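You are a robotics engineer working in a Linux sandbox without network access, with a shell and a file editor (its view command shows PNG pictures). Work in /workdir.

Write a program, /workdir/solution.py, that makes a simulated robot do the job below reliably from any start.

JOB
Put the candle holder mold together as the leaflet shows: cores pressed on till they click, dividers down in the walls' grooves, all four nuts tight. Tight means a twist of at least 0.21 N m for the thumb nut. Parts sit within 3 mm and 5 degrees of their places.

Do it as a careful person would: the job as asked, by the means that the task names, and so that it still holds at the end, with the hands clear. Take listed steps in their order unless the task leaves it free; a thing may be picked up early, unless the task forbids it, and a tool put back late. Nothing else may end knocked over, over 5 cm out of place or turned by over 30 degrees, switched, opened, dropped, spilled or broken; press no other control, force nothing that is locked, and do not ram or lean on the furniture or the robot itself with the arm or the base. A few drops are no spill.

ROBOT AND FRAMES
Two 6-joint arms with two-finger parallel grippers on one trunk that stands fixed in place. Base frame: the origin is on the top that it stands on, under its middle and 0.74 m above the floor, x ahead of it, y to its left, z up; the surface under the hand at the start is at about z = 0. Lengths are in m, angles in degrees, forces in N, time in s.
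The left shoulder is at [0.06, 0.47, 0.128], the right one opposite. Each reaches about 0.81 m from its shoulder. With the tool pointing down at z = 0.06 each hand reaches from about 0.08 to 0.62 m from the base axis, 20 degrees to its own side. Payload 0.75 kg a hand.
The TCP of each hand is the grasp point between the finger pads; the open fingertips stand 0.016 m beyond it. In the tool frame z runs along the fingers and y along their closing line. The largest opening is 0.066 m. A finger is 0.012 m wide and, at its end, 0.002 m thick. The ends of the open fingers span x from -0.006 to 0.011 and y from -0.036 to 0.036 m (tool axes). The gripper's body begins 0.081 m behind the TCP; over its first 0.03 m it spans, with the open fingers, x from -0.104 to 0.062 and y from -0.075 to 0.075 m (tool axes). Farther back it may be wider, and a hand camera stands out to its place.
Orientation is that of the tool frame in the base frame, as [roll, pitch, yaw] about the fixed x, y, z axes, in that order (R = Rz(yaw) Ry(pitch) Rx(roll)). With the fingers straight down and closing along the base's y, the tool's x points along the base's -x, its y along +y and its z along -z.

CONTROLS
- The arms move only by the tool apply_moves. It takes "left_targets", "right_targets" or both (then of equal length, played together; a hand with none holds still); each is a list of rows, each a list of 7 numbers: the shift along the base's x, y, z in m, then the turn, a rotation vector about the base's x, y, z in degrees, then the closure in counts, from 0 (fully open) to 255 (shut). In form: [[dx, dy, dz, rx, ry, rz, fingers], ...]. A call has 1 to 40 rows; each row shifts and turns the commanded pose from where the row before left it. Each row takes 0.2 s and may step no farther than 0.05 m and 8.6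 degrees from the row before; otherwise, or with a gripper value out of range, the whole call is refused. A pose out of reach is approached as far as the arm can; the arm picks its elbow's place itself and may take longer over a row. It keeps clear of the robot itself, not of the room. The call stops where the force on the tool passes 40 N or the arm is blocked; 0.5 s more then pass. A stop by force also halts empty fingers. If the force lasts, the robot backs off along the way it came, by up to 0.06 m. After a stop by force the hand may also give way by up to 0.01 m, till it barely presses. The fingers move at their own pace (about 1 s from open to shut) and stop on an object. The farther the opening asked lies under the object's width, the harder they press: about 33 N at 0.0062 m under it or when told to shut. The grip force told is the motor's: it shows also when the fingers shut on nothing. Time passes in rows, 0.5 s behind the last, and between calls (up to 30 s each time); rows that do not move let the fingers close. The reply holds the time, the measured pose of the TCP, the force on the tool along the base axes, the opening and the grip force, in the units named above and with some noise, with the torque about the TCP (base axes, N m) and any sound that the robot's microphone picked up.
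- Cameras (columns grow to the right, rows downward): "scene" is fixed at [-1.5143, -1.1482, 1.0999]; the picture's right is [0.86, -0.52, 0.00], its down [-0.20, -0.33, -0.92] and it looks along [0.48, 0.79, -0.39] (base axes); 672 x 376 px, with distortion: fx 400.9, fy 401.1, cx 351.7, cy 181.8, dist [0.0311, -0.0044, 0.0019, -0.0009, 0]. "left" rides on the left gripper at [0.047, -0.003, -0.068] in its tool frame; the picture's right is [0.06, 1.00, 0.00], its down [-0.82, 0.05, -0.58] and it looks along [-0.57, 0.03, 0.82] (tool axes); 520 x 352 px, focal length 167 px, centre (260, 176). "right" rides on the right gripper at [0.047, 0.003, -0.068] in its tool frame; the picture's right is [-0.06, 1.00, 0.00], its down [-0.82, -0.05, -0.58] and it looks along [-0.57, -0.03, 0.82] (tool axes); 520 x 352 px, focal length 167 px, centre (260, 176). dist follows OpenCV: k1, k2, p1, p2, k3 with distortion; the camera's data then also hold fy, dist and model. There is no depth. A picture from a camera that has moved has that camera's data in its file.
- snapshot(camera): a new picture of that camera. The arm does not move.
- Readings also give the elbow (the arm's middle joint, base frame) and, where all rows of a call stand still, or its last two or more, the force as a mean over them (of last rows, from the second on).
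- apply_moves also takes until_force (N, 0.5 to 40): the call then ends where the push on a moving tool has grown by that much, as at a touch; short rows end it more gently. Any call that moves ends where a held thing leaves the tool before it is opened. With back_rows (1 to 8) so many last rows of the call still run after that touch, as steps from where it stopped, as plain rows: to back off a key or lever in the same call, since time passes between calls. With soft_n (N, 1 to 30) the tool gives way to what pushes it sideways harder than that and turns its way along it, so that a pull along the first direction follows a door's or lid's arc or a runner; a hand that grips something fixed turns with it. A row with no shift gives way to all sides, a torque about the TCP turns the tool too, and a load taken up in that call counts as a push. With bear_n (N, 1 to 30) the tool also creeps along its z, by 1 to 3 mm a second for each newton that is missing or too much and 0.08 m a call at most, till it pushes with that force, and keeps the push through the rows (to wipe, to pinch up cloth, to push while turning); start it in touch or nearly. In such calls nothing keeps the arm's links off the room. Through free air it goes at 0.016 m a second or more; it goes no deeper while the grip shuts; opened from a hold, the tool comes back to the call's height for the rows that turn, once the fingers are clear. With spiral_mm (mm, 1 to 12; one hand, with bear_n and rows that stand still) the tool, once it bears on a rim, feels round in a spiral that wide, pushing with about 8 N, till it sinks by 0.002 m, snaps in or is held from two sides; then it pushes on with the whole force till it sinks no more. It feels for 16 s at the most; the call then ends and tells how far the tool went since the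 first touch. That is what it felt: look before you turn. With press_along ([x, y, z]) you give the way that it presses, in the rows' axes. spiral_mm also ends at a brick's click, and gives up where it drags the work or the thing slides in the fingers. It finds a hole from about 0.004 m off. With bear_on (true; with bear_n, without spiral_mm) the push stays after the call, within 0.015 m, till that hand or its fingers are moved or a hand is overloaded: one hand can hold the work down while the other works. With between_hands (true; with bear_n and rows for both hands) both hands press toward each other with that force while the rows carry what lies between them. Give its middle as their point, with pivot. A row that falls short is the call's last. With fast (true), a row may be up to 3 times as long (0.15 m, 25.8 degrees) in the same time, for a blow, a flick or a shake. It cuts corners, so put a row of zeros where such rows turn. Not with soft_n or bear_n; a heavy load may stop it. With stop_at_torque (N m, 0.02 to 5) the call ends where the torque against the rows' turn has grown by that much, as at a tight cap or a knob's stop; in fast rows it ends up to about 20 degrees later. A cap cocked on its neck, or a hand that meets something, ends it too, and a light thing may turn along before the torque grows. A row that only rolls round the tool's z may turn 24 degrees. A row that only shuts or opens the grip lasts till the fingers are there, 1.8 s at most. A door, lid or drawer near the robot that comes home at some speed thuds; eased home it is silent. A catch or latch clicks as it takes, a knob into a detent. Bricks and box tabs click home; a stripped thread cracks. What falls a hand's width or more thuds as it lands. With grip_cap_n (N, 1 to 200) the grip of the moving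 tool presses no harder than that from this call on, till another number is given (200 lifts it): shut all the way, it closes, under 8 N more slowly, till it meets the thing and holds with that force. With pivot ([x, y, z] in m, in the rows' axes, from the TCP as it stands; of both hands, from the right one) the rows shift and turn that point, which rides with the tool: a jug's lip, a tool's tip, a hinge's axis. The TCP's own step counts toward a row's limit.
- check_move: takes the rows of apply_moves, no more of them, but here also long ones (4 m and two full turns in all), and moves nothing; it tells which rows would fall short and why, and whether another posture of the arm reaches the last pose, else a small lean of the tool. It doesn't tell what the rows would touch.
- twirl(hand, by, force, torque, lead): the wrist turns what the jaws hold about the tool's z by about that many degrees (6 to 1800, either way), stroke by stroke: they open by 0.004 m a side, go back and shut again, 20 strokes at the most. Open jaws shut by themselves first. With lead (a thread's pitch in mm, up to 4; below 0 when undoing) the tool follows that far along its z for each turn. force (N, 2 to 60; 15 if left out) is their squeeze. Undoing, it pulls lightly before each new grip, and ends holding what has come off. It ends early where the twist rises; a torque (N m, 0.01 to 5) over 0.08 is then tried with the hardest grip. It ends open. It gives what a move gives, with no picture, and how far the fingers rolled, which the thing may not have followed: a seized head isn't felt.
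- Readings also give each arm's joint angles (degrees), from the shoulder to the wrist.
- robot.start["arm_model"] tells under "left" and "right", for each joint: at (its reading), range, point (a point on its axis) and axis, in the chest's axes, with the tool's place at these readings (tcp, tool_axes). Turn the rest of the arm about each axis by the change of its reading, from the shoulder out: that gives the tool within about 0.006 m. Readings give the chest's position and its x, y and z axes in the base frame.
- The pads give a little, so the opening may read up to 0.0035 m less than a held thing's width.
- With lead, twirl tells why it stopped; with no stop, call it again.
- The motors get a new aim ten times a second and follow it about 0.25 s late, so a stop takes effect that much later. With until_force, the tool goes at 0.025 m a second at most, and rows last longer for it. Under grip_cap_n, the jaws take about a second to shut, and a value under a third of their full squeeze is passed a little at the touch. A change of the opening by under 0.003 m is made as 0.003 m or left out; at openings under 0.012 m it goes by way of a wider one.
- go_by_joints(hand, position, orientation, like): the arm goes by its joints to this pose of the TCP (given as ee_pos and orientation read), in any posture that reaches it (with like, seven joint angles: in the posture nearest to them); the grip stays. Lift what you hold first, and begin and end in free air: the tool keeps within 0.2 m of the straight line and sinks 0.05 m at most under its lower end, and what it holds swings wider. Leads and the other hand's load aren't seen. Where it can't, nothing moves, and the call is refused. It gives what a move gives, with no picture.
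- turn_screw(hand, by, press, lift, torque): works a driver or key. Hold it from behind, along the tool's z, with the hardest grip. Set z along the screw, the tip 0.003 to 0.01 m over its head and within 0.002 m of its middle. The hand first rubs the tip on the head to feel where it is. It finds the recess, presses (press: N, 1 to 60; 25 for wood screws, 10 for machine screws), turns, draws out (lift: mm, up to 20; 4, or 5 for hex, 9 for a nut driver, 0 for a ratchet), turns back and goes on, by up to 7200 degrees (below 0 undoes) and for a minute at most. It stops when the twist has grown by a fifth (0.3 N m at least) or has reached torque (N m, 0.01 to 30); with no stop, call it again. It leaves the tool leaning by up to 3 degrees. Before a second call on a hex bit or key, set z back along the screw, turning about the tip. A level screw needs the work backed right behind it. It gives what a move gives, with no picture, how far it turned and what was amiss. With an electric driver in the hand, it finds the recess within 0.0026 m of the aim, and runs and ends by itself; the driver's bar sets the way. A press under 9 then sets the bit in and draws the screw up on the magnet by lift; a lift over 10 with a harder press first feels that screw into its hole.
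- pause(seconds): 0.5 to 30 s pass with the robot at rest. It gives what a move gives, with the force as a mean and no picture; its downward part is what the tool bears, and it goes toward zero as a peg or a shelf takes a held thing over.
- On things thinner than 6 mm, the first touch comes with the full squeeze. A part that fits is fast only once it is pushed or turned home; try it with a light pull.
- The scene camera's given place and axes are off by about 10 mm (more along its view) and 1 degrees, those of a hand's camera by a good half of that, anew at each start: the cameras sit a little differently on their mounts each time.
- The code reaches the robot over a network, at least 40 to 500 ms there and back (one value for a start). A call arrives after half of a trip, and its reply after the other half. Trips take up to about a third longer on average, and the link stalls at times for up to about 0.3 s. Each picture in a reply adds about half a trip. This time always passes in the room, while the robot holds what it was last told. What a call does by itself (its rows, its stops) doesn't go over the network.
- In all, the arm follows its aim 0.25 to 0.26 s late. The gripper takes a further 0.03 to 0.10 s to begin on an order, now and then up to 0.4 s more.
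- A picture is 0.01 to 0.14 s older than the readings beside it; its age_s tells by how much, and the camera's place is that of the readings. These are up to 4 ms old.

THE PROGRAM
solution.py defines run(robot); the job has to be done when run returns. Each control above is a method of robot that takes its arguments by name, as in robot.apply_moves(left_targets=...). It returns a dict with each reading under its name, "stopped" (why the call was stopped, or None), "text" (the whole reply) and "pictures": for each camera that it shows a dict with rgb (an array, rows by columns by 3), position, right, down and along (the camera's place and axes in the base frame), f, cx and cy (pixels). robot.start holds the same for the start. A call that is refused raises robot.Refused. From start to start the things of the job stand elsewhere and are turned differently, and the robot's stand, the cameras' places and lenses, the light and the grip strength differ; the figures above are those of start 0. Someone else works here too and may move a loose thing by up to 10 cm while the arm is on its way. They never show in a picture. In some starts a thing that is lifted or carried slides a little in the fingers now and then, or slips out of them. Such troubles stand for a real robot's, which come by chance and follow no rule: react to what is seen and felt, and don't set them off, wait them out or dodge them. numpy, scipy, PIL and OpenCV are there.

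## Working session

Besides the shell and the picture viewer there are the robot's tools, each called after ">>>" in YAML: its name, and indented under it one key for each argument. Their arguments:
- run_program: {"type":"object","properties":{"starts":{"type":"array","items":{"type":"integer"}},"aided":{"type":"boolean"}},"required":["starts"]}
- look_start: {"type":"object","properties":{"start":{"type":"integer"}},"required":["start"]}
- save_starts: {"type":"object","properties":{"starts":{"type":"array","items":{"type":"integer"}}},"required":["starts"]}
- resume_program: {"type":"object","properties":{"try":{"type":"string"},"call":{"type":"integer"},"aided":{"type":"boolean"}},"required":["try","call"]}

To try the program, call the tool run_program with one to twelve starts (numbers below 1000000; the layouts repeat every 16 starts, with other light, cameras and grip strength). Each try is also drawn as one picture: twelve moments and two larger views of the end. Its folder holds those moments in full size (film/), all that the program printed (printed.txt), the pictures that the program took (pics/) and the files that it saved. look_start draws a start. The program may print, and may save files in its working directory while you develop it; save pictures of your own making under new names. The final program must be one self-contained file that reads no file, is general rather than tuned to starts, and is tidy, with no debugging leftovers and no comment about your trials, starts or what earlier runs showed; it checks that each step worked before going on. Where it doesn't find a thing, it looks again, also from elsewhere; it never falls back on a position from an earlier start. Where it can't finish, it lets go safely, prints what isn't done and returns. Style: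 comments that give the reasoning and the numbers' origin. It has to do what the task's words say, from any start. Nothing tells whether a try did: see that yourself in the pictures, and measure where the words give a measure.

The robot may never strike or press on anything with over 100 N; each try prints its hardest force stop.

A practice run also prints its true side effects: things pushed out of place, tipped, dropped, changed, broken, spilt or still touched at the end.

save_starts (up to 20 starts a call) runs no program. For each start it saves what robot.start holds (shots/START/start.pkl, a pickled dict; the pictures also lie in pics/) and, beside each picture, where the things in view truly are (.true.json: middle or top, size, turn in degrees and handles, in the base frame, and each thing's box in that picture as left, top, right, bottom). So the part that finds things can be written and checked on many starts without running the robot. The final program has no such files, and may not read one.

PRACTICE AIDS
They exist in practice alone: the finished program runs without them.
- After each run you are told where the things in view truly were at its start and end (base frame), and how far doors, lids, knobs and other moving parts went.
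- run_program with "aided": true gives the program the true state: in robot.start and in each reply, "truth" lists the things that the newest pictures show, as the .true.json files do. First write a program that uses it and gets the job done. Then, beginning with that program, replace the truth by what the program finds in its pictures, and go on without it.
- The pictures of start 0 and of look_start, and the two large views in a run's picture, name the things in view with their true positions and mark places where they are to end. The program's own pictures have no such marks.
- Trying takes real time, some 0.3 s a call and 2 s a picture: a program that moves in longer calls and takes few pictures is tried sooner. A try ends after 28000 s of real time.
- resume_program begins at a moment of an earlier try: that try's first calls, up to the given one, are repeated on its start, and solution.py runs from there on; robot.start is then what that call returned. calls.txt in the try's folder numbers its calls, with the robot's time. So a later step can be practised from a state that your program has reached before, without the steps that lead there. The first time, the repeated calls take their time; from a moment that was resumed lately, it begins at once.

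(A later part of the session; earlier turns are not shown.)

```bash
cd /workdir && cat src/c_vision.py
```

```text
# -------------------------------------------------------------------------- vision

TABLE_COLOUR = np.array([170.0, 150.0, 116.0])   # pictures are balanced to this paper colour
EDGE_NOISE = 0.4                                  # px
EDGE_BIAS = 0.18                                  # px; blur spreads light toward the dark side


class View:
    """One hand camera picture with the pose that the robot reported for it."""

    def __init__(self, arm, picture, opening):
        self.arm, self.opening, self.raw = arm, opening, picture["rgb"]
        self.focal = picture["f"]
        self.centre = np.array([picture["cx"], picture["cy"]]) - 0.5   # pixels count from their middle
        axes = np.array([picture["right"], picture["down"], picture["along"]]).T
        self.reported = frame(turn(turn_vector(axes)), picture["position"])
        self.update()

    def update(self):
        """Work out the true poses and the fingers' mask from the arm's present calibration."""
        arm = self.arm
        self.joints = arm.joints_for(arm.reading_behind(self.reported))
        self.tool, self.motions = arm.forward(self.joints + arm.offsets)
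        self.camera = self.tool @ arm.mount
        mask = np.zeros(self.raw.shape[:2], np.uint8)
        for s in (-1, 1):
            corners = self.project(carry(inverse(arm.mount), finger_outline(self.opening, s)))
            cv2.fillPoly(mask, [np.round(corners).astype(np.int32)], 1)
        self.fingers = cv2.dilate(mask, np.ones((2 * arm.mask_margin + 1,) * 2, np.uint8))

    def colours(self, pixels):
        """Balanced colours at an array of fractional pixel positions."""
        pixels = np.float32(pixels).reshape(len(pixels), -1, 2)
        values = cv2.remap(np.float32(self.raw), pixels, None, cv2.INTER_LINEAR,
                           borderMode=cv2.BORDER_REPLICATE)
        return values * self.arm.balance

    def project(self, points):
        return points[:, :2] / np.maximum(points[:, 2:], 1e-3) * self.focal + self.centre

    def shows(self, pixels, behind_fingers=False):
        height, width = self.fingers.shape
        column, row = np.moveaxis(np.round(np.clip(pixels, -1, 1e4)).astype(int), -1, 0)
        inside = (column >= 1) & (column < width - 1) & (row >= 1) & (row < height - 1)
        if behind_fingers:
            return inside
        return inside & (self.fingers[row * inside, column * inside] == 0)

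    def hidden(self, points, solids):
        """Which points (camera axes) lie behind one of the solids, grown by 1 mm."""
        hidden = np.zeros(len(points), bool)
        for pose, half in solids:
            local = inverse(pose) @ self.camera
            rays = points @ local[:3, :3].T + 1e-12
            ends = (np.array([-1, 1])[:, None, None] * (half + 0.001) - local[:3, 3]) / rays
            enter, leave = ends.min(axis=0).max(axis=1), ends.max(axis=0).min(axis=1)
            hidden |= (enter < leave) & (enter < 0.985) & (leave > 0)
        return hidden


class Sighting:
    """Where a model's edges truly run in a view, sought across each edge within `reach` px."""

    def __init__(self, view, edges, local, reach, solids=(), on_fingers=False):
        self.view = view
        points = carry(local, edges[:, :3])
        pixels = view.project(points)
        tangent, outward = (view.project(points + 1e-4 * edges[:, i:i + 3] @ local[:3, :3].T) - pixels
                            for i in (3, 6))
        normals = tangent[:, ::-1] * [1, -1] / (np.linalg.norm(tangent, axis=1)[:, None] + 1e-12)
        normals *= np.sign(np.sum(normals * outward, axis=1))[:, None]
        seen = (points[:, 2] > 0.02) & view.shows(pixels, on_fingers) & ~view.hidden(points, solids)
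        self.expected = int(seen.sum())
        edges, pixels, normals = edges[seen], pixels[seen], normals[seen]
        found, offsets = self.search(edges[:, 9:], pixels, normals, reach, on_fingers)
        self.points, self.normals = edges[found, :3], normals[found]
        self.pixels = (pixels + offsets[:, None] * normals)[found]

    def search(self, weights, pixels, normals, reach, on_fingers):
        if not len(pixels):
            return np.zeros(0, bool), np.zeros(0)
        steps = np.arange(-reach - 1.5, reach + 1.6, 0.5)
        path = pixels[:, None] + steps[:, None] * normals[:, None]
        colours = self.view.colours(path)
        profile = np.sum(colours * weights[:, None], axis=2)
        clear = self.view.shows(path, on_fingers)
        fall = (profile[:, :-4] - profile[:, 4:]) / 2 * (clear[:, :-4] & clear[:, 4:])
        steps, rows = steps[2:-2], np.arange(len(pixels))
        # The strongest peak wins, with a mild preference for one near the expected place.
        peaks = (fall[:, 1:-1] >= fall[:, :-2]) & (fall[:, 1:-1] > fall[:, 2:])
        best = 1 + np.argmax(peaks * fall[:, 1:-1] / (1 + (steps[1:-1] / reach) ** 2), axis=1)
        before, top, after = (fall[rows, best + i] for i in (-1, 0, 1))
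        found = peaks[rows, best - 1] & (top > 1) & (before > 0) & (after > 0)
        offsets = steps[best] + 0.25 * (before - after) / np.minimum(before - 2 * top + after, -1e-6)
        inner, outer = (colours[rows, best + i].mean(axis=1) + 1 for i in (0, 4))
        return found, offsets - EDGE_BIAS * np.tanh(2 * np.log(inner / outer))

    def misses(self, local):
        """Distances (px) from the model's edges to those found, and their slopes for a step of it."""
        points, normals = carry(local, self.points), self.normals
        depth = np.maximum(points[:, 2:], 1e-3)
        misses = np.sum((self.view.project(points) - self.pixels) * normals, axis=1)
        slope = np.c_[normals, -np.sum(normals * points[:, :2], axis=1)[:, None] / depth]
        slope = slope * self.view.focal / depth @ local[:3, :3]
        return misses, np.c_[slope, np.cross(self.points, slope)]


def edge_weights(misses, scale):
    return 1 / (scale * (1 + (misses / (2 * scale)) ** 2)) ** 2


class Fit:
    """The pose of a part that best explains its edges in some views, given a first guess."""

    def __init__(self, part, views, guess, covariance, reaches, solids=()):
        prior, pose = np.linalg.inv(covariance), guess
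        for reach in reaches:
            sightings = []
            for view in views:
                local = inverse(view.camera) @ pose
                sightings.append(Sighting(view, part.edges(inverse(local)[:3, 3]), local, reach, solids))
            for round_ in range(1, 6):
                scale = max(EDGE_NOISE, reach / round_ ** 2)
                information, pull, self.matched = prior.copy(), prior @ step_between(guess, pose), 0
                for sighting in sightings:
                    misses, slopes = sighting.misses(inverse(sighting.view.camera) @ pose)
                    weighted = slopes.T * edge_weights(misses, scale)
                    information += weighted @ slopes
                    pull += weighted @ misses
                    self.matched += int(np.sum(np.abs(misses) < 0.9))
                pose = nudge(pose, -np.linalg.solve(information, pull))
        self.pose, self.covariance = pose, np.linalg.inv(information)
        self.expected = sum(sighting.expected for sighting in sightings)
        self.share = self.matched / max(self.expected, 1)

    def good(self, least=14, share=0.6):
        return self.matched >= least and self.share >= share


def camera_doubt(view, pose, shift, angle):
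    """What doubt about the camera's pose means for the pose of a thing that it sees."""
    lever = adjoint(inverse(pose) @ view.camera)
    return lever @ spread(shift, shift, angle, angle) @ lever.T


def colour_mask(view, kind):
    """Pixels with a kind's colour; the limits lie between the parts' and the paint spots'."""
    red, green, blue = np.moveaxis(cv2.blur(view.raw, (2, 2)) * view.arm.balance + 1, -1, 0)
    grey = (blue > 0.86 * red) & (blue < 1.35 * red) & (np.abs(red + blue - 2 * green) < 0.2 * green)
    if kind == "core":
        return (red > 1.55 * green) & (blue > 1.05 * green) & (red > 60)
    if kind == "nut":
        return (red > 1.3 * green) & (blue < 0.58 * green) & (red > 80)
    if kind == "divider":
        return (red < 0.8 * green) & (blue > 1.25 * green) & (blue > 60)
    if kind == "wall":
        return grey & (green > 185)
    if kind == "plate":
        return (blue > 0.86 * red) & (red < 1.3 * green) & (blue < 1.4 * green) & (green < 105)
    return grey


# The map of the table: all that either arm can reach, in 2 mm cells (rows along x).
CELL, MAP_CORNER, MAP_SHAPE = 0.002, np.array([-0.06, -0.66]), (400, 660)


def from_above(views, kind, height, doubt=1.0):
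    """Evidence (-1..1, 0 where unseen) that a kind's colour lies in each cell at this height.

    Only what truly lies at that height falls on the same cell in every view, so a view
    that speaks against a cell counts `doubt` times as much as one that speaks for it."""
    cells = np.moveaxis(np.indices(MAP_SHAPE), 0, -1).reshape(-1, 2) * CELL + MAP_CORNER
    points = np.c_[cells, np.full(len(cells), height)]
    votes, weights = np.zeros(len(cells)), np.zeros(len(cells))
    for view in views:
        local = carry(inverse(view.camera), points)
        pixels, distance = view.project(local), np.linalg.norm(local, axis=1)
        steep = (view.camera[2, 3] - height) / distance
        seen = (local[:, 2] > 0.02) & (steep > 0.35) & view.shows(pixels)
        column, row = np.round(pixels[seen]).astype(int).T
        weight = steep[seen] / distance[seen]
        votes[seen] += weight * np.where(colour_mask(view, kind)[row, column], 1, -doubt)
        weights[seen] += weight
    return np.float32(np.clip(votes / (weights + 1e-9), -1, 1).reshape(MAP_SHAPE))


def stencil(size, yaw, round_):
    """Weights that score 1 where evidence fills a part's top and is absent just around it."""
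    band = 0.008
    radius = int(math.hypot(size[0] / 2 + band, size[1] / 2 + band) / CELL) + 1
    x, y = np.mgrid[-radius:radius + 1, -radius:radius + 1] * CELL
    along, across = x * math.cos(yaw) + y * math.sin(yaw), y * math.cos(yaw) - x * math.sin(yaw)
    outside = (np.hypot(x, y) - size[0] / 2 if round_ else
               np.maximum(np.abs(along) - size[0] / 2, np.abs(across) - size[1] / 2))
    inner, around = outside <= 0, (outside > 0.001) & (outside <= band)
    return np.float32(inner / inner.sum() - around / around.sum()) / 2


def best_matches(evidence, size, round_, count, least=0.3):
    """The places (x, y, yaw) where a top face of this size fits the evidence best."""
    yaws = [0.0] if round_ else np.arange(0, 180, 3) * DEG
    score, best_yaw = np.full(MAP_SHAPE, -1, np.float32), np.zeros(MAP_SHAPE)
    for yaw in yaws:
        layer = cv2.filter2D(evidence, -1, stencil(size, yaw, round_), borderType=cv2.BORDER_CONSTANT)
        best_yaw[layer > score] = yaw
        score = np.maximum(score, layer)
    matches = []
    while len(matches) < count and score.max() > least:
        cell = np.unravel_index(np.argmax(score), MAP_SHAPE)
        matches.append((*(np.array(cell) * CELL + MAP_CORNER), best_yaw[cell]))
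        blot = (cell[::-1], (max(size[1], 0.03) * 1.6 / CELL, size[0] * 1.6 / CELL), -best_yaw[cell] / DEG)
        cv2.ellipse(score, tuple(np.float64(item).tolist() for item in blot), -1, -1)
    return matches


def face_grooves(wall, views):
    """Turn the wall's frame so that +y is the side whose top edge has the dark notches."""
    inset = SIZE["wall"][1] / 2 - GROOVE_DEPTH / 2
    darker = []
    for view in views:
        for x in GROOVE_X:
            spots = [(x + dx, s * inset, SIZE["wall"][2]) for s in (1, -1) for dx in (0, -0.01, 0.01)]
            local = carry(inverse(view.camera) @ wall.pose, spots)
            pixels = view.project(local)
            if view.shows(pixels).all() and local[0, 2] > 0.02:
                light = view.colours(pixels).mean(axis=(1, 2)).reshape(2, 3)
                notch = light[:, 1:].mean(axis=1) - light[:, 0]
                darker.append((notch[0] - notch[1]) / local[0, 2])
    if sum(darker) < 0:
        wall.pose = wall.pose @ upright(0, 0, 0, math.pi)


def detect(kind, views, solids=(), floor=0.0):
    """All parts of a kind that stand upright on `floor` in these views, the surest first."""
    evidence = from_above(views, kind, floor + SIZE[kind][2], 1 if kind == "plate" else 3)
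    found = []
    for x, y, yaw in best_matches(evidence, SIZE[kind], kind in ROUND, COUNT[kind] + 3):
        part = Part(kind, upright(x, y, floor, yaw))
        covariance = spread(0.01, 0.002, 0.2 * DEG, 3 * DEG)
        fit = Fit(part, views, part.pose, covariance, (5, 3, 2), solids)
        if fit.good(share=0.55) and all(gap(fit.pose, other.pose) > 0.015 for _, other in found):
            part.pose = fit.pose
            if kind == "wall":
                face_grooves(part, views)
            found.append((fit.share, part))
    return [part for _, part in sorted(found, key=lambda item: -item[0])]


# --------------------------------------------------------------------- calibration

# Expected sizes of the joints' offsets, and of a camera's shift and turn on its mount.
OFFSET_SPREAD = np.array([1.0, 0.4, 0.4, 2.5, 2.5, 2.5]) * DEG
MOUNT_SPREAD = np.r_[[0.006] * 3, [0.7 * DEG] * 3]


def adjust(arms, sightings, parts, reach):
    """Least squares over both arms' joint offsets and camera mounts and the parts' places.

    `sightings` pairs each Sighting with its part, or with None for the hand's own fingers."""
    level = [0, 1, 5]   # a standing part can only shift in x and y and turn about z
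    first = {thing: 12 * i for i, thing in enumerate(arms)}
    first.update({part: 12 * len(arms) + 3 * i for i, part in enumerate(parts)})
    spreads = np.r_[np.tile(np.r_[OFFSET_SPREAD, MOUNT_SPREAD], len(arms)),
                    np.tile([0.02, 0.02, 0.2], len(parts))]
    for round_ in range(1, 6):
        state = np.concatenate([np.r_[arm.offsets, step_between(arm.nominal_mount, arm.mount)]
                                for arm in arms] + [np.zeros(3 * len(parts))])
        information, pull = np.diag(spreads ** -2.0), state / spreads ** 2
        for sighting, part in sightings:
            view, arm = sighting.view, sighting.view.arm
            tool, motions = arm.forward(view.joints + arm.offsets)
            local = inverse(tool @ arm.mount) @ part.pose if part else inverse(arm.mount)
            misses, slopes = sighting.misses(local)
            columns = np.zeros((len(misses), len(spreads)))
            columns[:, first[arm] + 6:first[arm] + 12] = -slopes @ adjoint(inverse(local))
            if part:
                columns[:, first[arm]:first[arm] + 6] = -slopes @ adjoint(inverse(part.pose)) @ motions
                columns[:, first[part]:first[part] + 3] = slopes[:, level]
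            weighted = columns.T * edge_weights(misses, max(EDGE_NOISE, reach / round_ ** 2))
            information += weighted @ columns
            pull += weighted @ misses
        change = -np.linalg.solve(information, pull)
        for arm in arms:
            arm.offsets = arm.offsets + change[first[arm]:first[arm] + 6]
            arm.mount = nudge(arm.mount, change[first[arm] + 6:first[arm] + 12])
        for part in parts:
            part.pose = part.pose @ upright(*np.insert(change[first[part]:first[part] + 3], 2, 0))


def finger_sightings(views, reach):
    return [(Sighting(view, finger_edges(view.opening), inverse(view.arm.mount), reach, on_fingers=True),
             None) for view in views]


def part_sighting(view, part, pose, reach, solids=()):
    local = inverse(view.camera) @ pose
    return Sighting(view, part.edges(inverse(local)[:3, 3]), local, reach, solids), part


def solids_of(parts, but=None):
    return [solid for part in parts if part is not but for solid in part.solids()]


def refine_calibration(arms, views, parts, reaches):
    for reach in reaches:
        sightings = finger_sightings(views, reach) + [
            part_sighting(view, part, part.pose, reach, solids_of(parts, but=part))
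            for view in views for part in parts]
        adjust(arms, sightings, parts, reach)
        for view in views:
            view.update()
```

```bash
cd /workdir && cat src/d_arm.py src/e_survey.py
```

```text
# ------------------------------------------------------------------------- the arms

# Friction lets each joint trail its command by this much either way before it moves.
PLAY = np.array([0.28, 0.72, 0.54, 0.16, 0.15, 0.25]) * DEG
CREEP_TIME = 15.0    # s; within that play a joint creeps toward its command
ROW_TIME = 0.2
# The longest distance from shoulder to wrist is 0.606 m; sag and play need the rest.
WRIST_REACH = 0.594


def lean_and_yaw(rotation):
    """Split a tool's orientation into its lean from straight down and its turn about z."""
    axis = np.cross(-UP, rotation[:, 2])
    sine = np.linalg.norm(axis)
    lean = axis / (sine + 1e-12) * math.atan2(sine, -rotation[2, 2])
    return lean, yaw_of(turn(-lean) @ rotation @ TOOL_DOWN)


def tool_pose(position, yaw, pitch=0.0):
    """The tool with its camera looking toward `yaw`, the fingers pitched that way by `pitch`."""
    return frame(turn(yaw * UP) @ turn([0, -pitch, 0]) @ TOOL_DOWN, position)


def pose_in(reply, side):
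    roll, pitch, yaw = np.radians(reply[side + "_orientation"])
    return frame(turn(yaw * UP) @ turn([0, pitch, 0]) @ turn([roll, 0, 0]), reply[side + "_ee_pos"])


class Arm(Chain):
    """One arm with its camera.  Poses outside this class are true ones, not readings."""

    def __init__(self, robot, side):
        super().__init__(side)
        self.robot, self.side = robot, side
        self.offsets, self.slack, self.closure = np.zeros(6), np.zeros(6), 0
        self.balance, self.mask_margin, self.pairs = np.ones(3), 16, []
        self.note(robot.start)
        self.nominal_mount = self.mount = np.eye(4)
        self.shift = np.zeros(3)
        self.pairs.append((self.reading, View(self, robot.start["pictures"][side], 0).reported))
        self.relate_camera()
        self.mount = self.nominal_mount

    def note(self, reply):
        self.reply, self.reading = reply, pose_in(reply, self.side)
        self.joints = self.joints_for(self.reading)
        self.opening = reply[self.side + "_gripper_width"]
        self.force = np.array(reply[self.side + "_force"])
        return reply

    @property
    def tool(self):
        return self.forward(self.joints + self.offsets)[0]

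    def relate_camera(self):
        """The reported camera rides on the reported tool, plus a small fixed shift in the base."""
        slopes = np.concatenate([np.c_[tool[:3, :3], np.eye(3)] for tool, _ in self.pairs]
                                + [np.c_[np.zeros((3, 3)), 0.2 * np.eye(3)]])
        spans = np.concatenate([camera[:3, 3] - tool[:3, 3] for tool, camera in self.pairs] + [np.zeros(3)])
        place, self.shift = np.split(np.linalg.lstsq(slopes, spans, rcond=None)[0], 2)
        rotation = np.mean([tool[:3, :3].T @ camera[:3, :3] for tool, camera in self.pairs], axis=0)
        self.nominal_mount = frame(turn(turn_vector(rotation)), place)

    def reading_behind(self, camera):
        return upright(*-self.shift) @ camera @ inverse(self.nominal_mount)

    def look(self):
        view = View(self, self.robot.snapshot(camera=self.side)["pictures"][self.side], self.opening)
        self.pairs.append((self.reading, view.reported))
        return view

    def call(self, control, **arguments):
        return self.note(getattr(self.robot, control)(**arguments))

    def reaches(self, pose, roll_margin=12 * DEG):
        joints = self.joints_for(pose) - self.offsets
        margin = np.r_[[4 * DEG] * 5, roll_margin]
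        return (np.all(joints > JOINT_LOW + margin) and np.all(joints < JOINT_HIGH - margin)
                and joints[4] > 20 * DEG and np.linalg.norm(self.wrist(pose)) < WRIST_REACH)

    def path(self, goal, step):
        """Poses on a straight line to the goal; the hand turns the way that its last joint allows."""
        start = self.tool
        (lean, yaw), (end_lean, end_yaw) = lean_and_yaw(start[:3, :3]), lean_and_yaw(goal[:3, :3])
        change = self.sense * (self.joints_for(goal) - self.joints - self.offsets)
        rough = change[0] - change[5]
        swing = rough + wrap(end_yaw - yaw - rough)
        shift = goal[:3, 3] - start[:3, 3]
        angle = math.hypot(swing, np.linalg.norm(end_lean - lean))
        count = math.ceil(max(np.linalg.norm(shift) / step, angle / (6 * DEG), 1))
        # Rows at both ends are shorter, which spares a held part the jolt.
        shares = np.cumsum([0.5] + [1] * (count - 1) + [0.5]) / count if count > 1 else [1.0]
        return [frame(turn(lean + s * (end_lean - lean)) @ turn((yaw + s * swing) * UP) @ TOOL_DOWN,
                      start[:3, 3] + s * shift) for s in shares]

    def aim(self, joints, slack):
        """The commanded pose that holds these joint readings against gravity and friction."""
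        elbow = UPPER_ARM[0] * math.cos(joints[1]) + UPPER_ARM[2] * math.sin(joints[1])
        forearm = FOREARM * math.sin(joints[1] + joints[2])
        # Degrees of sag per m of lever, fitted to commands and readings.
        sag = np.array([0, 1.5 * forearm + 4.0 * elbow, 2.4 * forearm, 0, 0, 0]) * DEG
        return self.forward(joints - sag + slack)[0]

    def send(self, aims, **options):
        """Play the steps between commanded poses as rows."""
        rows = [[*(b[:3, 3] - a[:3, 3]), *(turn_vector(b[:3, :3] @ a[:3, :3].T) / DEG), self.closure]
                for a, b in zip(aims, aims[1:])]
        for first in range(0, len(rows), 40):
            batch = np.array(rows[first:first + 40]).tolist()
            if self.call("apply_moves", **{self.side + "_targets": batch}, **options)["stopped"]:
                break
        return self.reply

    def move(self, *goals, step=0.03, dwell=2, relax=True, **options):
        """Go straight to the goals in turn, leading each joint by its play.

        With `relax` the lead is taken back at the end, so that the arm does not creep on."""
        start, old_slack = self.joints, self.slack
        track = [start]
        for goal in goals:
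            track += [self.joints_for(pose) - self.offsets for pose in self.path(goal, step)]
            self.joints = track[-1]
        self.joints = start
        # A way too short to break a joint loose is crept instead, in the time of the dwell.
        creep = 1 / -math.expm1(-(dwell + len(track)) * ROW_TIME / CREEP_TIME) - 1
        aims, slack, lead = [self.aim(start, old_slack)], old_slack, np.zeros(6)
        for before, joints in zip(track, track[1:]):
            lead = np.clip(lead + min(creep, 8) * (joints - before), -PLAY, PLAY)
            aims.append(self.aim(joints, lead))
        slack = np.zeros(6) if relax else lead
        aims += [aims[-1]] * dwell + ([self.aim(track[-1], slack)] if relax else [])
        reply = self.send(aims, **options)
        # A joint that hardly moved still owes what it fell short by.
        stuck = np.abs(self.joints - start) < 0.25 * DEG
        self.slack = np.clip(slack + stuck * (track[-1] - self.joints), -PLAY, PLAY)
        if reply["stopped"]:
            self.slack = np.zeros(6)
        return reply

    def error(self, goal, point=(0, 0, 0)):
        """How far a point of the tool is from where it would be at the goal pose."""
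        return carry(goal, point) - carry(self.tool, point)

    def set_opening(self, opening, **options):
        self.closure = int(round(255 * (1 - np.clip(opening / FULL_OPENING, 0, 1))))
        return self.send([np.eye(4)] * 2, **options)


# -------------------------------------------------------------------------- survey

# Tool places (x, |y|, pitch) at 0.24 m height from which each arm sees its half of the table.
SURVEY = ((0.26, 0.38, 0), (0.42, 0.37, 14), (0.42, 0.17, 14), (0.29, 0.13, 0), (0.16, 0.21, -4))
SURVEY_HEIGHT = 0.24
# Hand turn against the arm's direction, height and pitch for the calibration pictures.
CALIBRATION = ((-120, 0.21, 0), (-60, 0.15, -12), (0, 0.14, 12), (55, 0.22, 10), (120, 0.16, -6))


def park_pose(arm):
    return tool_pose((0.24, -0.42 * arm.sense, SURVEY_HEIGHT), 0)


def survey(arm):
    views = []
    for x, y, pitch in SURVEY:
        arm.move(tool_pose((x, -y * arm.sense, SURVEY_HEIGHT), 0, pitch * DEG), step=0.04)
        views.append(arm.look())
    return views


def balance_colours(arm, views):
    """Scale the channels so that the brown paper on the table has its standard colour."""
    pixels = np.concatenate([view.raw[:140:2, ::2].reshape(-1, 3) for view in views]) + 1.0
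    red, green, blue = pixels.T
    paper = (red > green) & (red < 1.35 * green) & (blue > 0.6 * green) & (blue < 0.9 * green)
    arm.balance = TABLE_COLOUR / np.median(pixels[paper & (green > 70)], axis=0)


def find_mount(arm, views):
    """Place the camera on the hand by the fingers' edges, which are the same in every picture."""
    blend = copy.copy(views[0])
    blend.raw = np.percentile([view.raw for view in views], 75, axis=0)
    for reach in (28, 16, 8, 4, 2):
        adjust([arm], finger_sightings([blend], reach), [], reach)
    arm.mask_margin = 3
    for view in views:
        view.update()


def calibration_views(arm, plate):
    """Look at the plate with the hand turned all ways: that tells each joint's offset apart."""
    views, toward = [], plate.pose[:3, 3] - arm.shoulder
    for roll, height, pitch in CALIBRATION:
        yaw = math.atan2(toward[1], toward[0]) + arm.sense * roll * DEG
        pose = tool_pose((0, 0, height), yaw, pitch * DEG)
        ray = pose[:3, :3] @ [-0.3, 0, 1]   # the middle of the picture's free part
        eye = carry(pose, arm.mount[:3, 3])
        pose[:2, 3] = plate.pose[:2, 3] - (eye - ray * eye[2] / ray[2])[:2]
        pose[0, 3] = np.clip(pose[0, 3], 0.2, 0.36)   # clear of the mast and of the leaflet
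        while not arm.reaches(raised(pose, 0.02), 0) and abs(pose[1, 3]) < 0.3:
            pose[1, 3] -= 0.01 * arm.sense
        arm.move(pose, step=0.04)
        views.append(arm.look())
    return views


def rough_plate(views):
    matches = best_matches(from_above(views, "plate", PLATE_TOP), SIZE["plate"], False, 1, 0.2)
    if not matches:
        raise Trouble("the base plate is not in sight")
    x, y, yaw = matches[0]
    return Part("plate", upright(x, y, 0, yaw))


def calibrate_on_plate(arms, views, plate):
    """Match the plate in each view by itself, from coarse to fine; returns the views that agree."""
    for shift, angle, reaches in ((0.015, 4 * DEG, (26, 14, 7, 3)), (0.008, 2 * DEG, (14, 7, 3)),
                                  (0.003, 0.5 * DEG, (5, 3))):
        sightings = finger_sightings(views, 3)
        for view in views:
            fit = Fit(plate, [view], plate.pose, camera_doubt(view, plate.pose, shift, angle), reaches)
            if fit.good(60, 0.7):
                sightings.append(part_sighting(view, plate, fit.pose, 2))
        for reach in (24, 3):
            adjust(arms, sightings, [plate], reach)
        for view in views:
            view.update()
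    return [sighting.view for sighting, part in sightings if part]
```

```bash
cd /workdir && cat lib/dev.py lib/ex.py tools/t_cal.py tools/build.sh solution.py
```

```text
import pickle, time, numpy as np, cv2, os
import core as c
np.set_printoptions(precision=2,suppress=True,linewidth=200)
class Logged:
    """logs every call"""
    def __init__(s,robot):
        s._r=robot; s.start=robot.start; s.Refused=robot.Refused; s.log=[('start',{},robot.start)]; s.truth={}; s.f=open('log.txt','w'); s.t0=time.time()
        s.lf=open('log.pkl','wb'); pickle.dump(s.log[0],s.lf); s.n=0
    def say(s,*a): print(f'[{s.n}]',*a,file=s.f,flush=True)
    def __getattr__(s,name):
        def f(**kw):
            r=getattr(s._r,name)(**kw); s.n+=1; pickle.dump((name,kw,r),s.lf); s.lf.flush(); s.last=r
            if 'truth' in r: s.truth=r['truth']
            extra=[l for l in r.get('text','').split('\n') if not l.startswith(('left_','right_','chest','time_s','taken','left joints','right joints'))]
            if extra or r.get('stopped'): s.say('   <',name,r.get('stopped'),extra)
            return r
        return f
def load(run):
    f=open(run+'/log.pkl','rb'); L=[]
    while True:
        try: x=pickle.load(f)
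        except EOFError: return L
        if isinstance(x,list): return x
        L.append(x)
class Replay:
    Refused=RuntimeError
    def __init__(s,run): s.log=load(run); s.start=s.log[0][2]; s.n=0; s.truth=s.start.get('truth')
    def say(s,*a): print(f'[{s.n}]',*a)
    def __getattr__(s,name):
        def f(**kw):
            s.n+=1; n,k,r=s.log[s.n]; assert n==name,(s.n,n,name)
            if 'truth' in r: s.truth=r['truth']
            return r
        return f
KIND={'mold base plate':'plate','grooved mold wall':'wall','mold divider':'divider','round mold core':'core','thumb nut':'nut'}
def draw(view,parts,k=2,mask=True,reach=None):
    im=cv2.resize(np.uint8(np.clip(view.raw,0,255))[:,:,::-1],None,fx=k,fy=k,interpolation=cv2.INTER_CUBIC)
    if mask:
        cs,_=cv2.findContours(cv2.resize(view.fingers,None,fx=k,fy=k,interpolation=cv2.INTER_NEAREST),cv2.RETR_LIST,cv2.CHAIN_APPROX_SIMPLE); cv2.drawContours(im,cs,-1,(0,200,255),1)
    def dots(U,col):
        for u in U:
            if abs(u).max()<2000: cv2.circle(im,tuple(np.round(((u+.5)*k-.5)*16).astype(int)),16,col,-1,cv2.LINE_AA,4)
    for p in parts:
        L=c.inverse(view.camera)@p.pose; E=p.edges(c.inverse(L)[:3,3]); X=c.carry(L,E[:,:3]); U=view.project(X); ok=(X[:,2]>.02)&view.shows(U)&~view.hidden(X,c.solids_of(parts,p))
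        dots(U[ok],(0,255,0))
        if reach: dots(c.Sighting(view,E,L,reach,c.solids_of(parts,p)).pixels,(0,0,255))
    return im
def grid(ims,cols,path='/workdir/tmp/a.png'):
    ims=list(ims)
    while len(ims)%cols: ims.append(np.zeros_like(ims[0]))
    cv2.imwrite(path,np.vstack([np.hstack(ims[i:i+cols]) for i in range(0,len(ims),cols)]))
def state(run,R):
    """calibrated arms and parts of a survey-only run"""
    import sys,io,contextlib; p=f'/workdir/tmp/{run}.pkl'
    if not os.path.exists(p):
        sys.path.insert(0,'/workdir/tools'); import t_cal
        with contextlib.redirect_stdout(io.StringIO()): arms,V,parts=t_cal.cal('/workdir/runs/'+run)
        for a in arms: a.robot=None
        pickle.dump((arms,V,parts),open(p,'wb'))
    arms,V,parts=pickle.load(open(p,'rb'))
    for a in arms:
        a.robot=R
        if R and 'left_ee_pos' in R.start: a.note(R.start)
    return arms,V,parts
from core import *
import dev,pickle
def near(parts,kind,x,y): return min([p for p in parts if p.kind==kind],key=lambda p:np.hypot(p.pose[0,3]-x,p.pose[1,3]-y))
class Ex:
    def __init__(s,robot,run):
        s.R=dev.Logged(robot); s.arms,s.V,s.parts=dev.state(run,s.R); s.L,s.Rt=s.arms; s.say=s.R.say; s.plate=s.parts[0]; s.shots=[]; s.held=None
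    def st(s,a,tag,goal=None):
        e='' if goal is None else f'err {a.error(goal)*1e3} {step_between(a.tool,goal)[3:]/DEG}'
        s.say(tag,'tcp',a.tool[:3,3]*1e3,e,'F',a.force,'op',a.opening*1e3,a.reply[a.side+'_grasp_force'],'t',a.reply['time_s'])
    def truth(s,kind,pose):
        c=[t for t in s.R.truth if dev.KIND.get(t['name'])==kind]
        if c: t=min(c,key=lambda t:np.linalg.norm(t['centre']-pose[:3,3])); s.say('   truth',kind,t['centre'],t['yaw'],t['tilt'],t['foot_top_z'])
    def keep(s,v,tag):
        s.shots.append((tag,v,[Part(p.kind,p.pose.copy()) for p in s.parts])); cv2.imwrite(f'v{s.R.n:03d}_{tag}.png',dev.draw(v,s.parts,2,reach=2))
    def locate(s,v,p,shift=.004,reaches=(10,5,3,2)):
        cov=spread(shift,.0003,.05*DEG,shift*8)+camera_doubt(v,p.pose,.0005,.15*DEG)
        f=Fit(p,[v],p.pose,cov,reaches,solids_of(s.parts,p)); d=step_between(p.pose,f.pose)
        s.say('locate',p.kind,d[:3]*1e3,d[3:]/DEG,f.matched,f.expected,'sd',np.sqrt(np.diag(f.covariance))[:3]*1e3)
        if f.good(): p.pose=f.pose
        return f
    def inhand(s,v,p):
        g=v.tool@s.held
        f=Fit(p,[v],g,spread(.002,.002,1.5*DEG,1*DEG),(10,5,3,2),solids_of(s.parts,p)); d=step_between(g,f.pose)
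        s.say('inhand',p.kind,d[:3]*1e3,d[3:]/DEG,f.matched,f.expected,'sd',np.sqrt(np.diag(f.covariance))*[1e3,1e3,1e3,57,57,57])
        if f.good(): s.held=inverse(v.tool)@f.pose
        p.pose=v.tool@s.held
    def settle(s,a,goal,tol=.0004,n=4,dwell=8):
        for i in range(n):
            if np.linalg.norm(a.error(goal)[:2])<tol and abs(a.error(goal)[2])<3*tol: break
            a.move(goal,dwell=dwell); s.st(a,' settle',goal)
    def pick(s,a,p,grip,opening,yaw=None):
        """grip: tool in the part's level frame"""
        G=lambda:upright(*p.pose[:3,3],yaw_of(p.pose) if yaw is None else yaw)@grip
        hi=G(); hi[2,3]=.14; a.closure=int(255*(1-opening/.066))
        a.move(hi,raised(G(),.045)); s.st(a,'above',raised(G(),.045))
        v=a.look(); s.locate(v,p); s.keep(v,'above')
        a.move(raised(G(),.02)); s.st(a,'lower',raised(G(),.02))
        a.move(G(),step=.01); s.st(a,'at',G()); s.settle(a,G(),.0007,2,4)
        s.held=inverse(a.tool)@p.pose
        a.set_opening(0); s.st(a,'shut',G()); s.held[1,3]=0
        a.move(raised(G(),.05),step=.015); s.st(a,'lifted',raised(G(),.05))
        v=a.look(); s.inhand(v,p); s.keep(v,'held'); s.truth(p.kind,p.pose)
    def over(s,a,p,place,lifts):
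        """place(): the part's final pose"""
        goal=lambda h:raised(place(),h)@inverse(s.held)
        hi=goal(0); hi[2,3]=max(.14,goal(lifts[0])[2,3]); up=a.tool; up[2,3]=hi[2,3]
        a.move(up,hi)
        for h in lifts:
            a.move(goal(h),step=.015); s.st(a,f'over {h}',goal(h))
            v=a.look(); p.pose=v.tool@s.held; s.inhand(v,p); s.locate(v,s.plate,.002,(5,3,2)); s.keep(v,'over'); s.truth(p.kind,p.pose)
        return goal
    def save(s):
        for a in s.arms: a.robot=None
        pickle.dump((s.shots,s.held),open('shots.pkl','wb'))
import sys,time; sys.path.insert(0,'/workdir/lib')
from core import *
import dev,pickle
def cal(run,verbose=True):
    R=dev.Replay(run); arms=[Arm(R,s) for s in('left','right')]; views={}; t=time.time()
    for a in arms: a.move(park_pose(a),step=.04)
    for a in arms:
        views[a]=survey(a); a.move(park_pose(a),step=.04); balance_colours(a,views[a]); find_mount(a,views[a]); print(a.side,a.balance,a.mount[:3,3]*1e3)
    plate=rough_plate(views[arms[0]]+views[arms[1]]); print('rough',plate.pose[:2,3]*1e3,yaw_of(plate.pose)/DEG,time.time()-t)
    for a in arms:
        views[a]+=calibration_views(a,plate); a.move(park_pose(a),step=.04)
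        off=step_between(a.nominal_mount,a.mount); a.relate_camera(); a.mount=nudge(a.nominal_mount,off); print(a.shift*1e3,a.nominal_mount[:3,3]*1e3)
    V=views[arms[0]]+views[arms[1]]
    for v in V: v.update()
    good=calibrate_on_plate(arms,V,plate); print('good',[int(v in good) for v in V],time.time()-t)
    def show():
        for a in arms: print(a.side,a.offsets/DEG,a.mount[:3,3]*1e3,step_between(a.nominal_mount,a.mount)[3:]/DEG)
    show(); parts=[plate]
    for kind in('wall','core','nut','divider'):
        f=detect(kind,V,solids_of(parts),RACK_FLOOR*(kind=='divider')); parts+=f[:COUNT[kind]]; print(kind,len(f),round(time.time()-t,1))
    for p in parts: p.pose=upright(*p.pose[:2,3],RACK_FLOOR*(p.kind=='divider'),yaw_of(p.pose))
    refine_calibration(arms,V,parts,(3,2)); show(); print(time.time()-t)
    tr={}
    for n,k,r in R.log:
        for x in r.get('truth',[]): tr[x['name'],tuple(x['centre'])]=x
    for p in parts:
        x=min([x for x in tr.values() if dev.KIND.get(x['name'])==p.kind],key=lambda x:np.hypot(*(x['centre'][:2]-p.pose[:2,3])))
        f=Fit(p,V,p.pose,spread(1e-5,1e-5,1e-5,1e-5),(2,),solids_of(parts,p))
        print(p.kind,p.pose[:2,3].round(3)*1e3,(p.pose[:2,3]-x['centre'][:2])*1e3,'' if p.kind in ROUND else round(wrap(yaw_of(p.pose)-x['yaw']*DEG)/DEG,1),f.matched,round(f.share,2))
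    return arms,V,parts
if __name__=='__main__':
    arms,V,parts=cal(sys.argv[1])
    dev.grid([dev.draw(v,parts,1) for v in V],4)
#!/bin/sh
cd /workdir && cat src/[a-z]_*.py > lib/core.py
import sys; sys.path.insert(0,'/workdir/lib')
from ex import *
def run(robot):
    R=dev.Logged(robot); out=[]; ch={h:Chain(h) for h in('left','right')}; q={}; cmd={}
    for h,sg in(('left',1),('right',-1)):
        cmd[h]=tool_pose((.33,.16*sg,.13),-50*sg*DEG); q[h]=ch[h].joints_for(cmd[h])
        R.go_by_joints(hand=h,position=list(cmd[h][:3,3]),orientation=[180,0,180-50*sg])
    def go(steps):
        kw={}
        for h in ch:
            rows=[]
            for s in steps:
                q[h]=q[h]+s*DEG*np.array([.5,1,-1,.5,.5,.5]); b=ch[h].forward(q[h])[0]; a=cmd[h]; cmd[h]=b
                rows.append([*(b[:3,3]-a[:3,3]),*(turn_vector(b[:3,:3]@a[:3,:3].T)/DEG),0])
            kw[h+'_targets']=np.array(rows).tolist()
        r=R.apply_moves(**kw)
        out.append((r['time_s'],steps,{h:(q[h].copy(),ch[h].joints_for(pose_in(r,h))) for h in ch}))
    def st(s,n):
        go([s])
        for i in range(n): go([0])
    st(2.5,5)
    for i in range(9): st(-.3,1)
    for i in range(14): st(.15,1)
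    for i in range(3): st(-.7,4)
    st(2,3); st(-.7,4)
    A=np.repeat(np.array([1.2,-1.05,.9,-.75,.6,-.45,.3,-.15,0]),2); go(list(np.diff(np.r_[0,A]))); st(0,3)
    go(list(np.diff(np.r_[0,A+.1]))); st(0,2); go(list(np.diff(np.r_[0,A+.1]))); st(0,2)
    pickle.dump(out,open('id.pkl','wb'))
```

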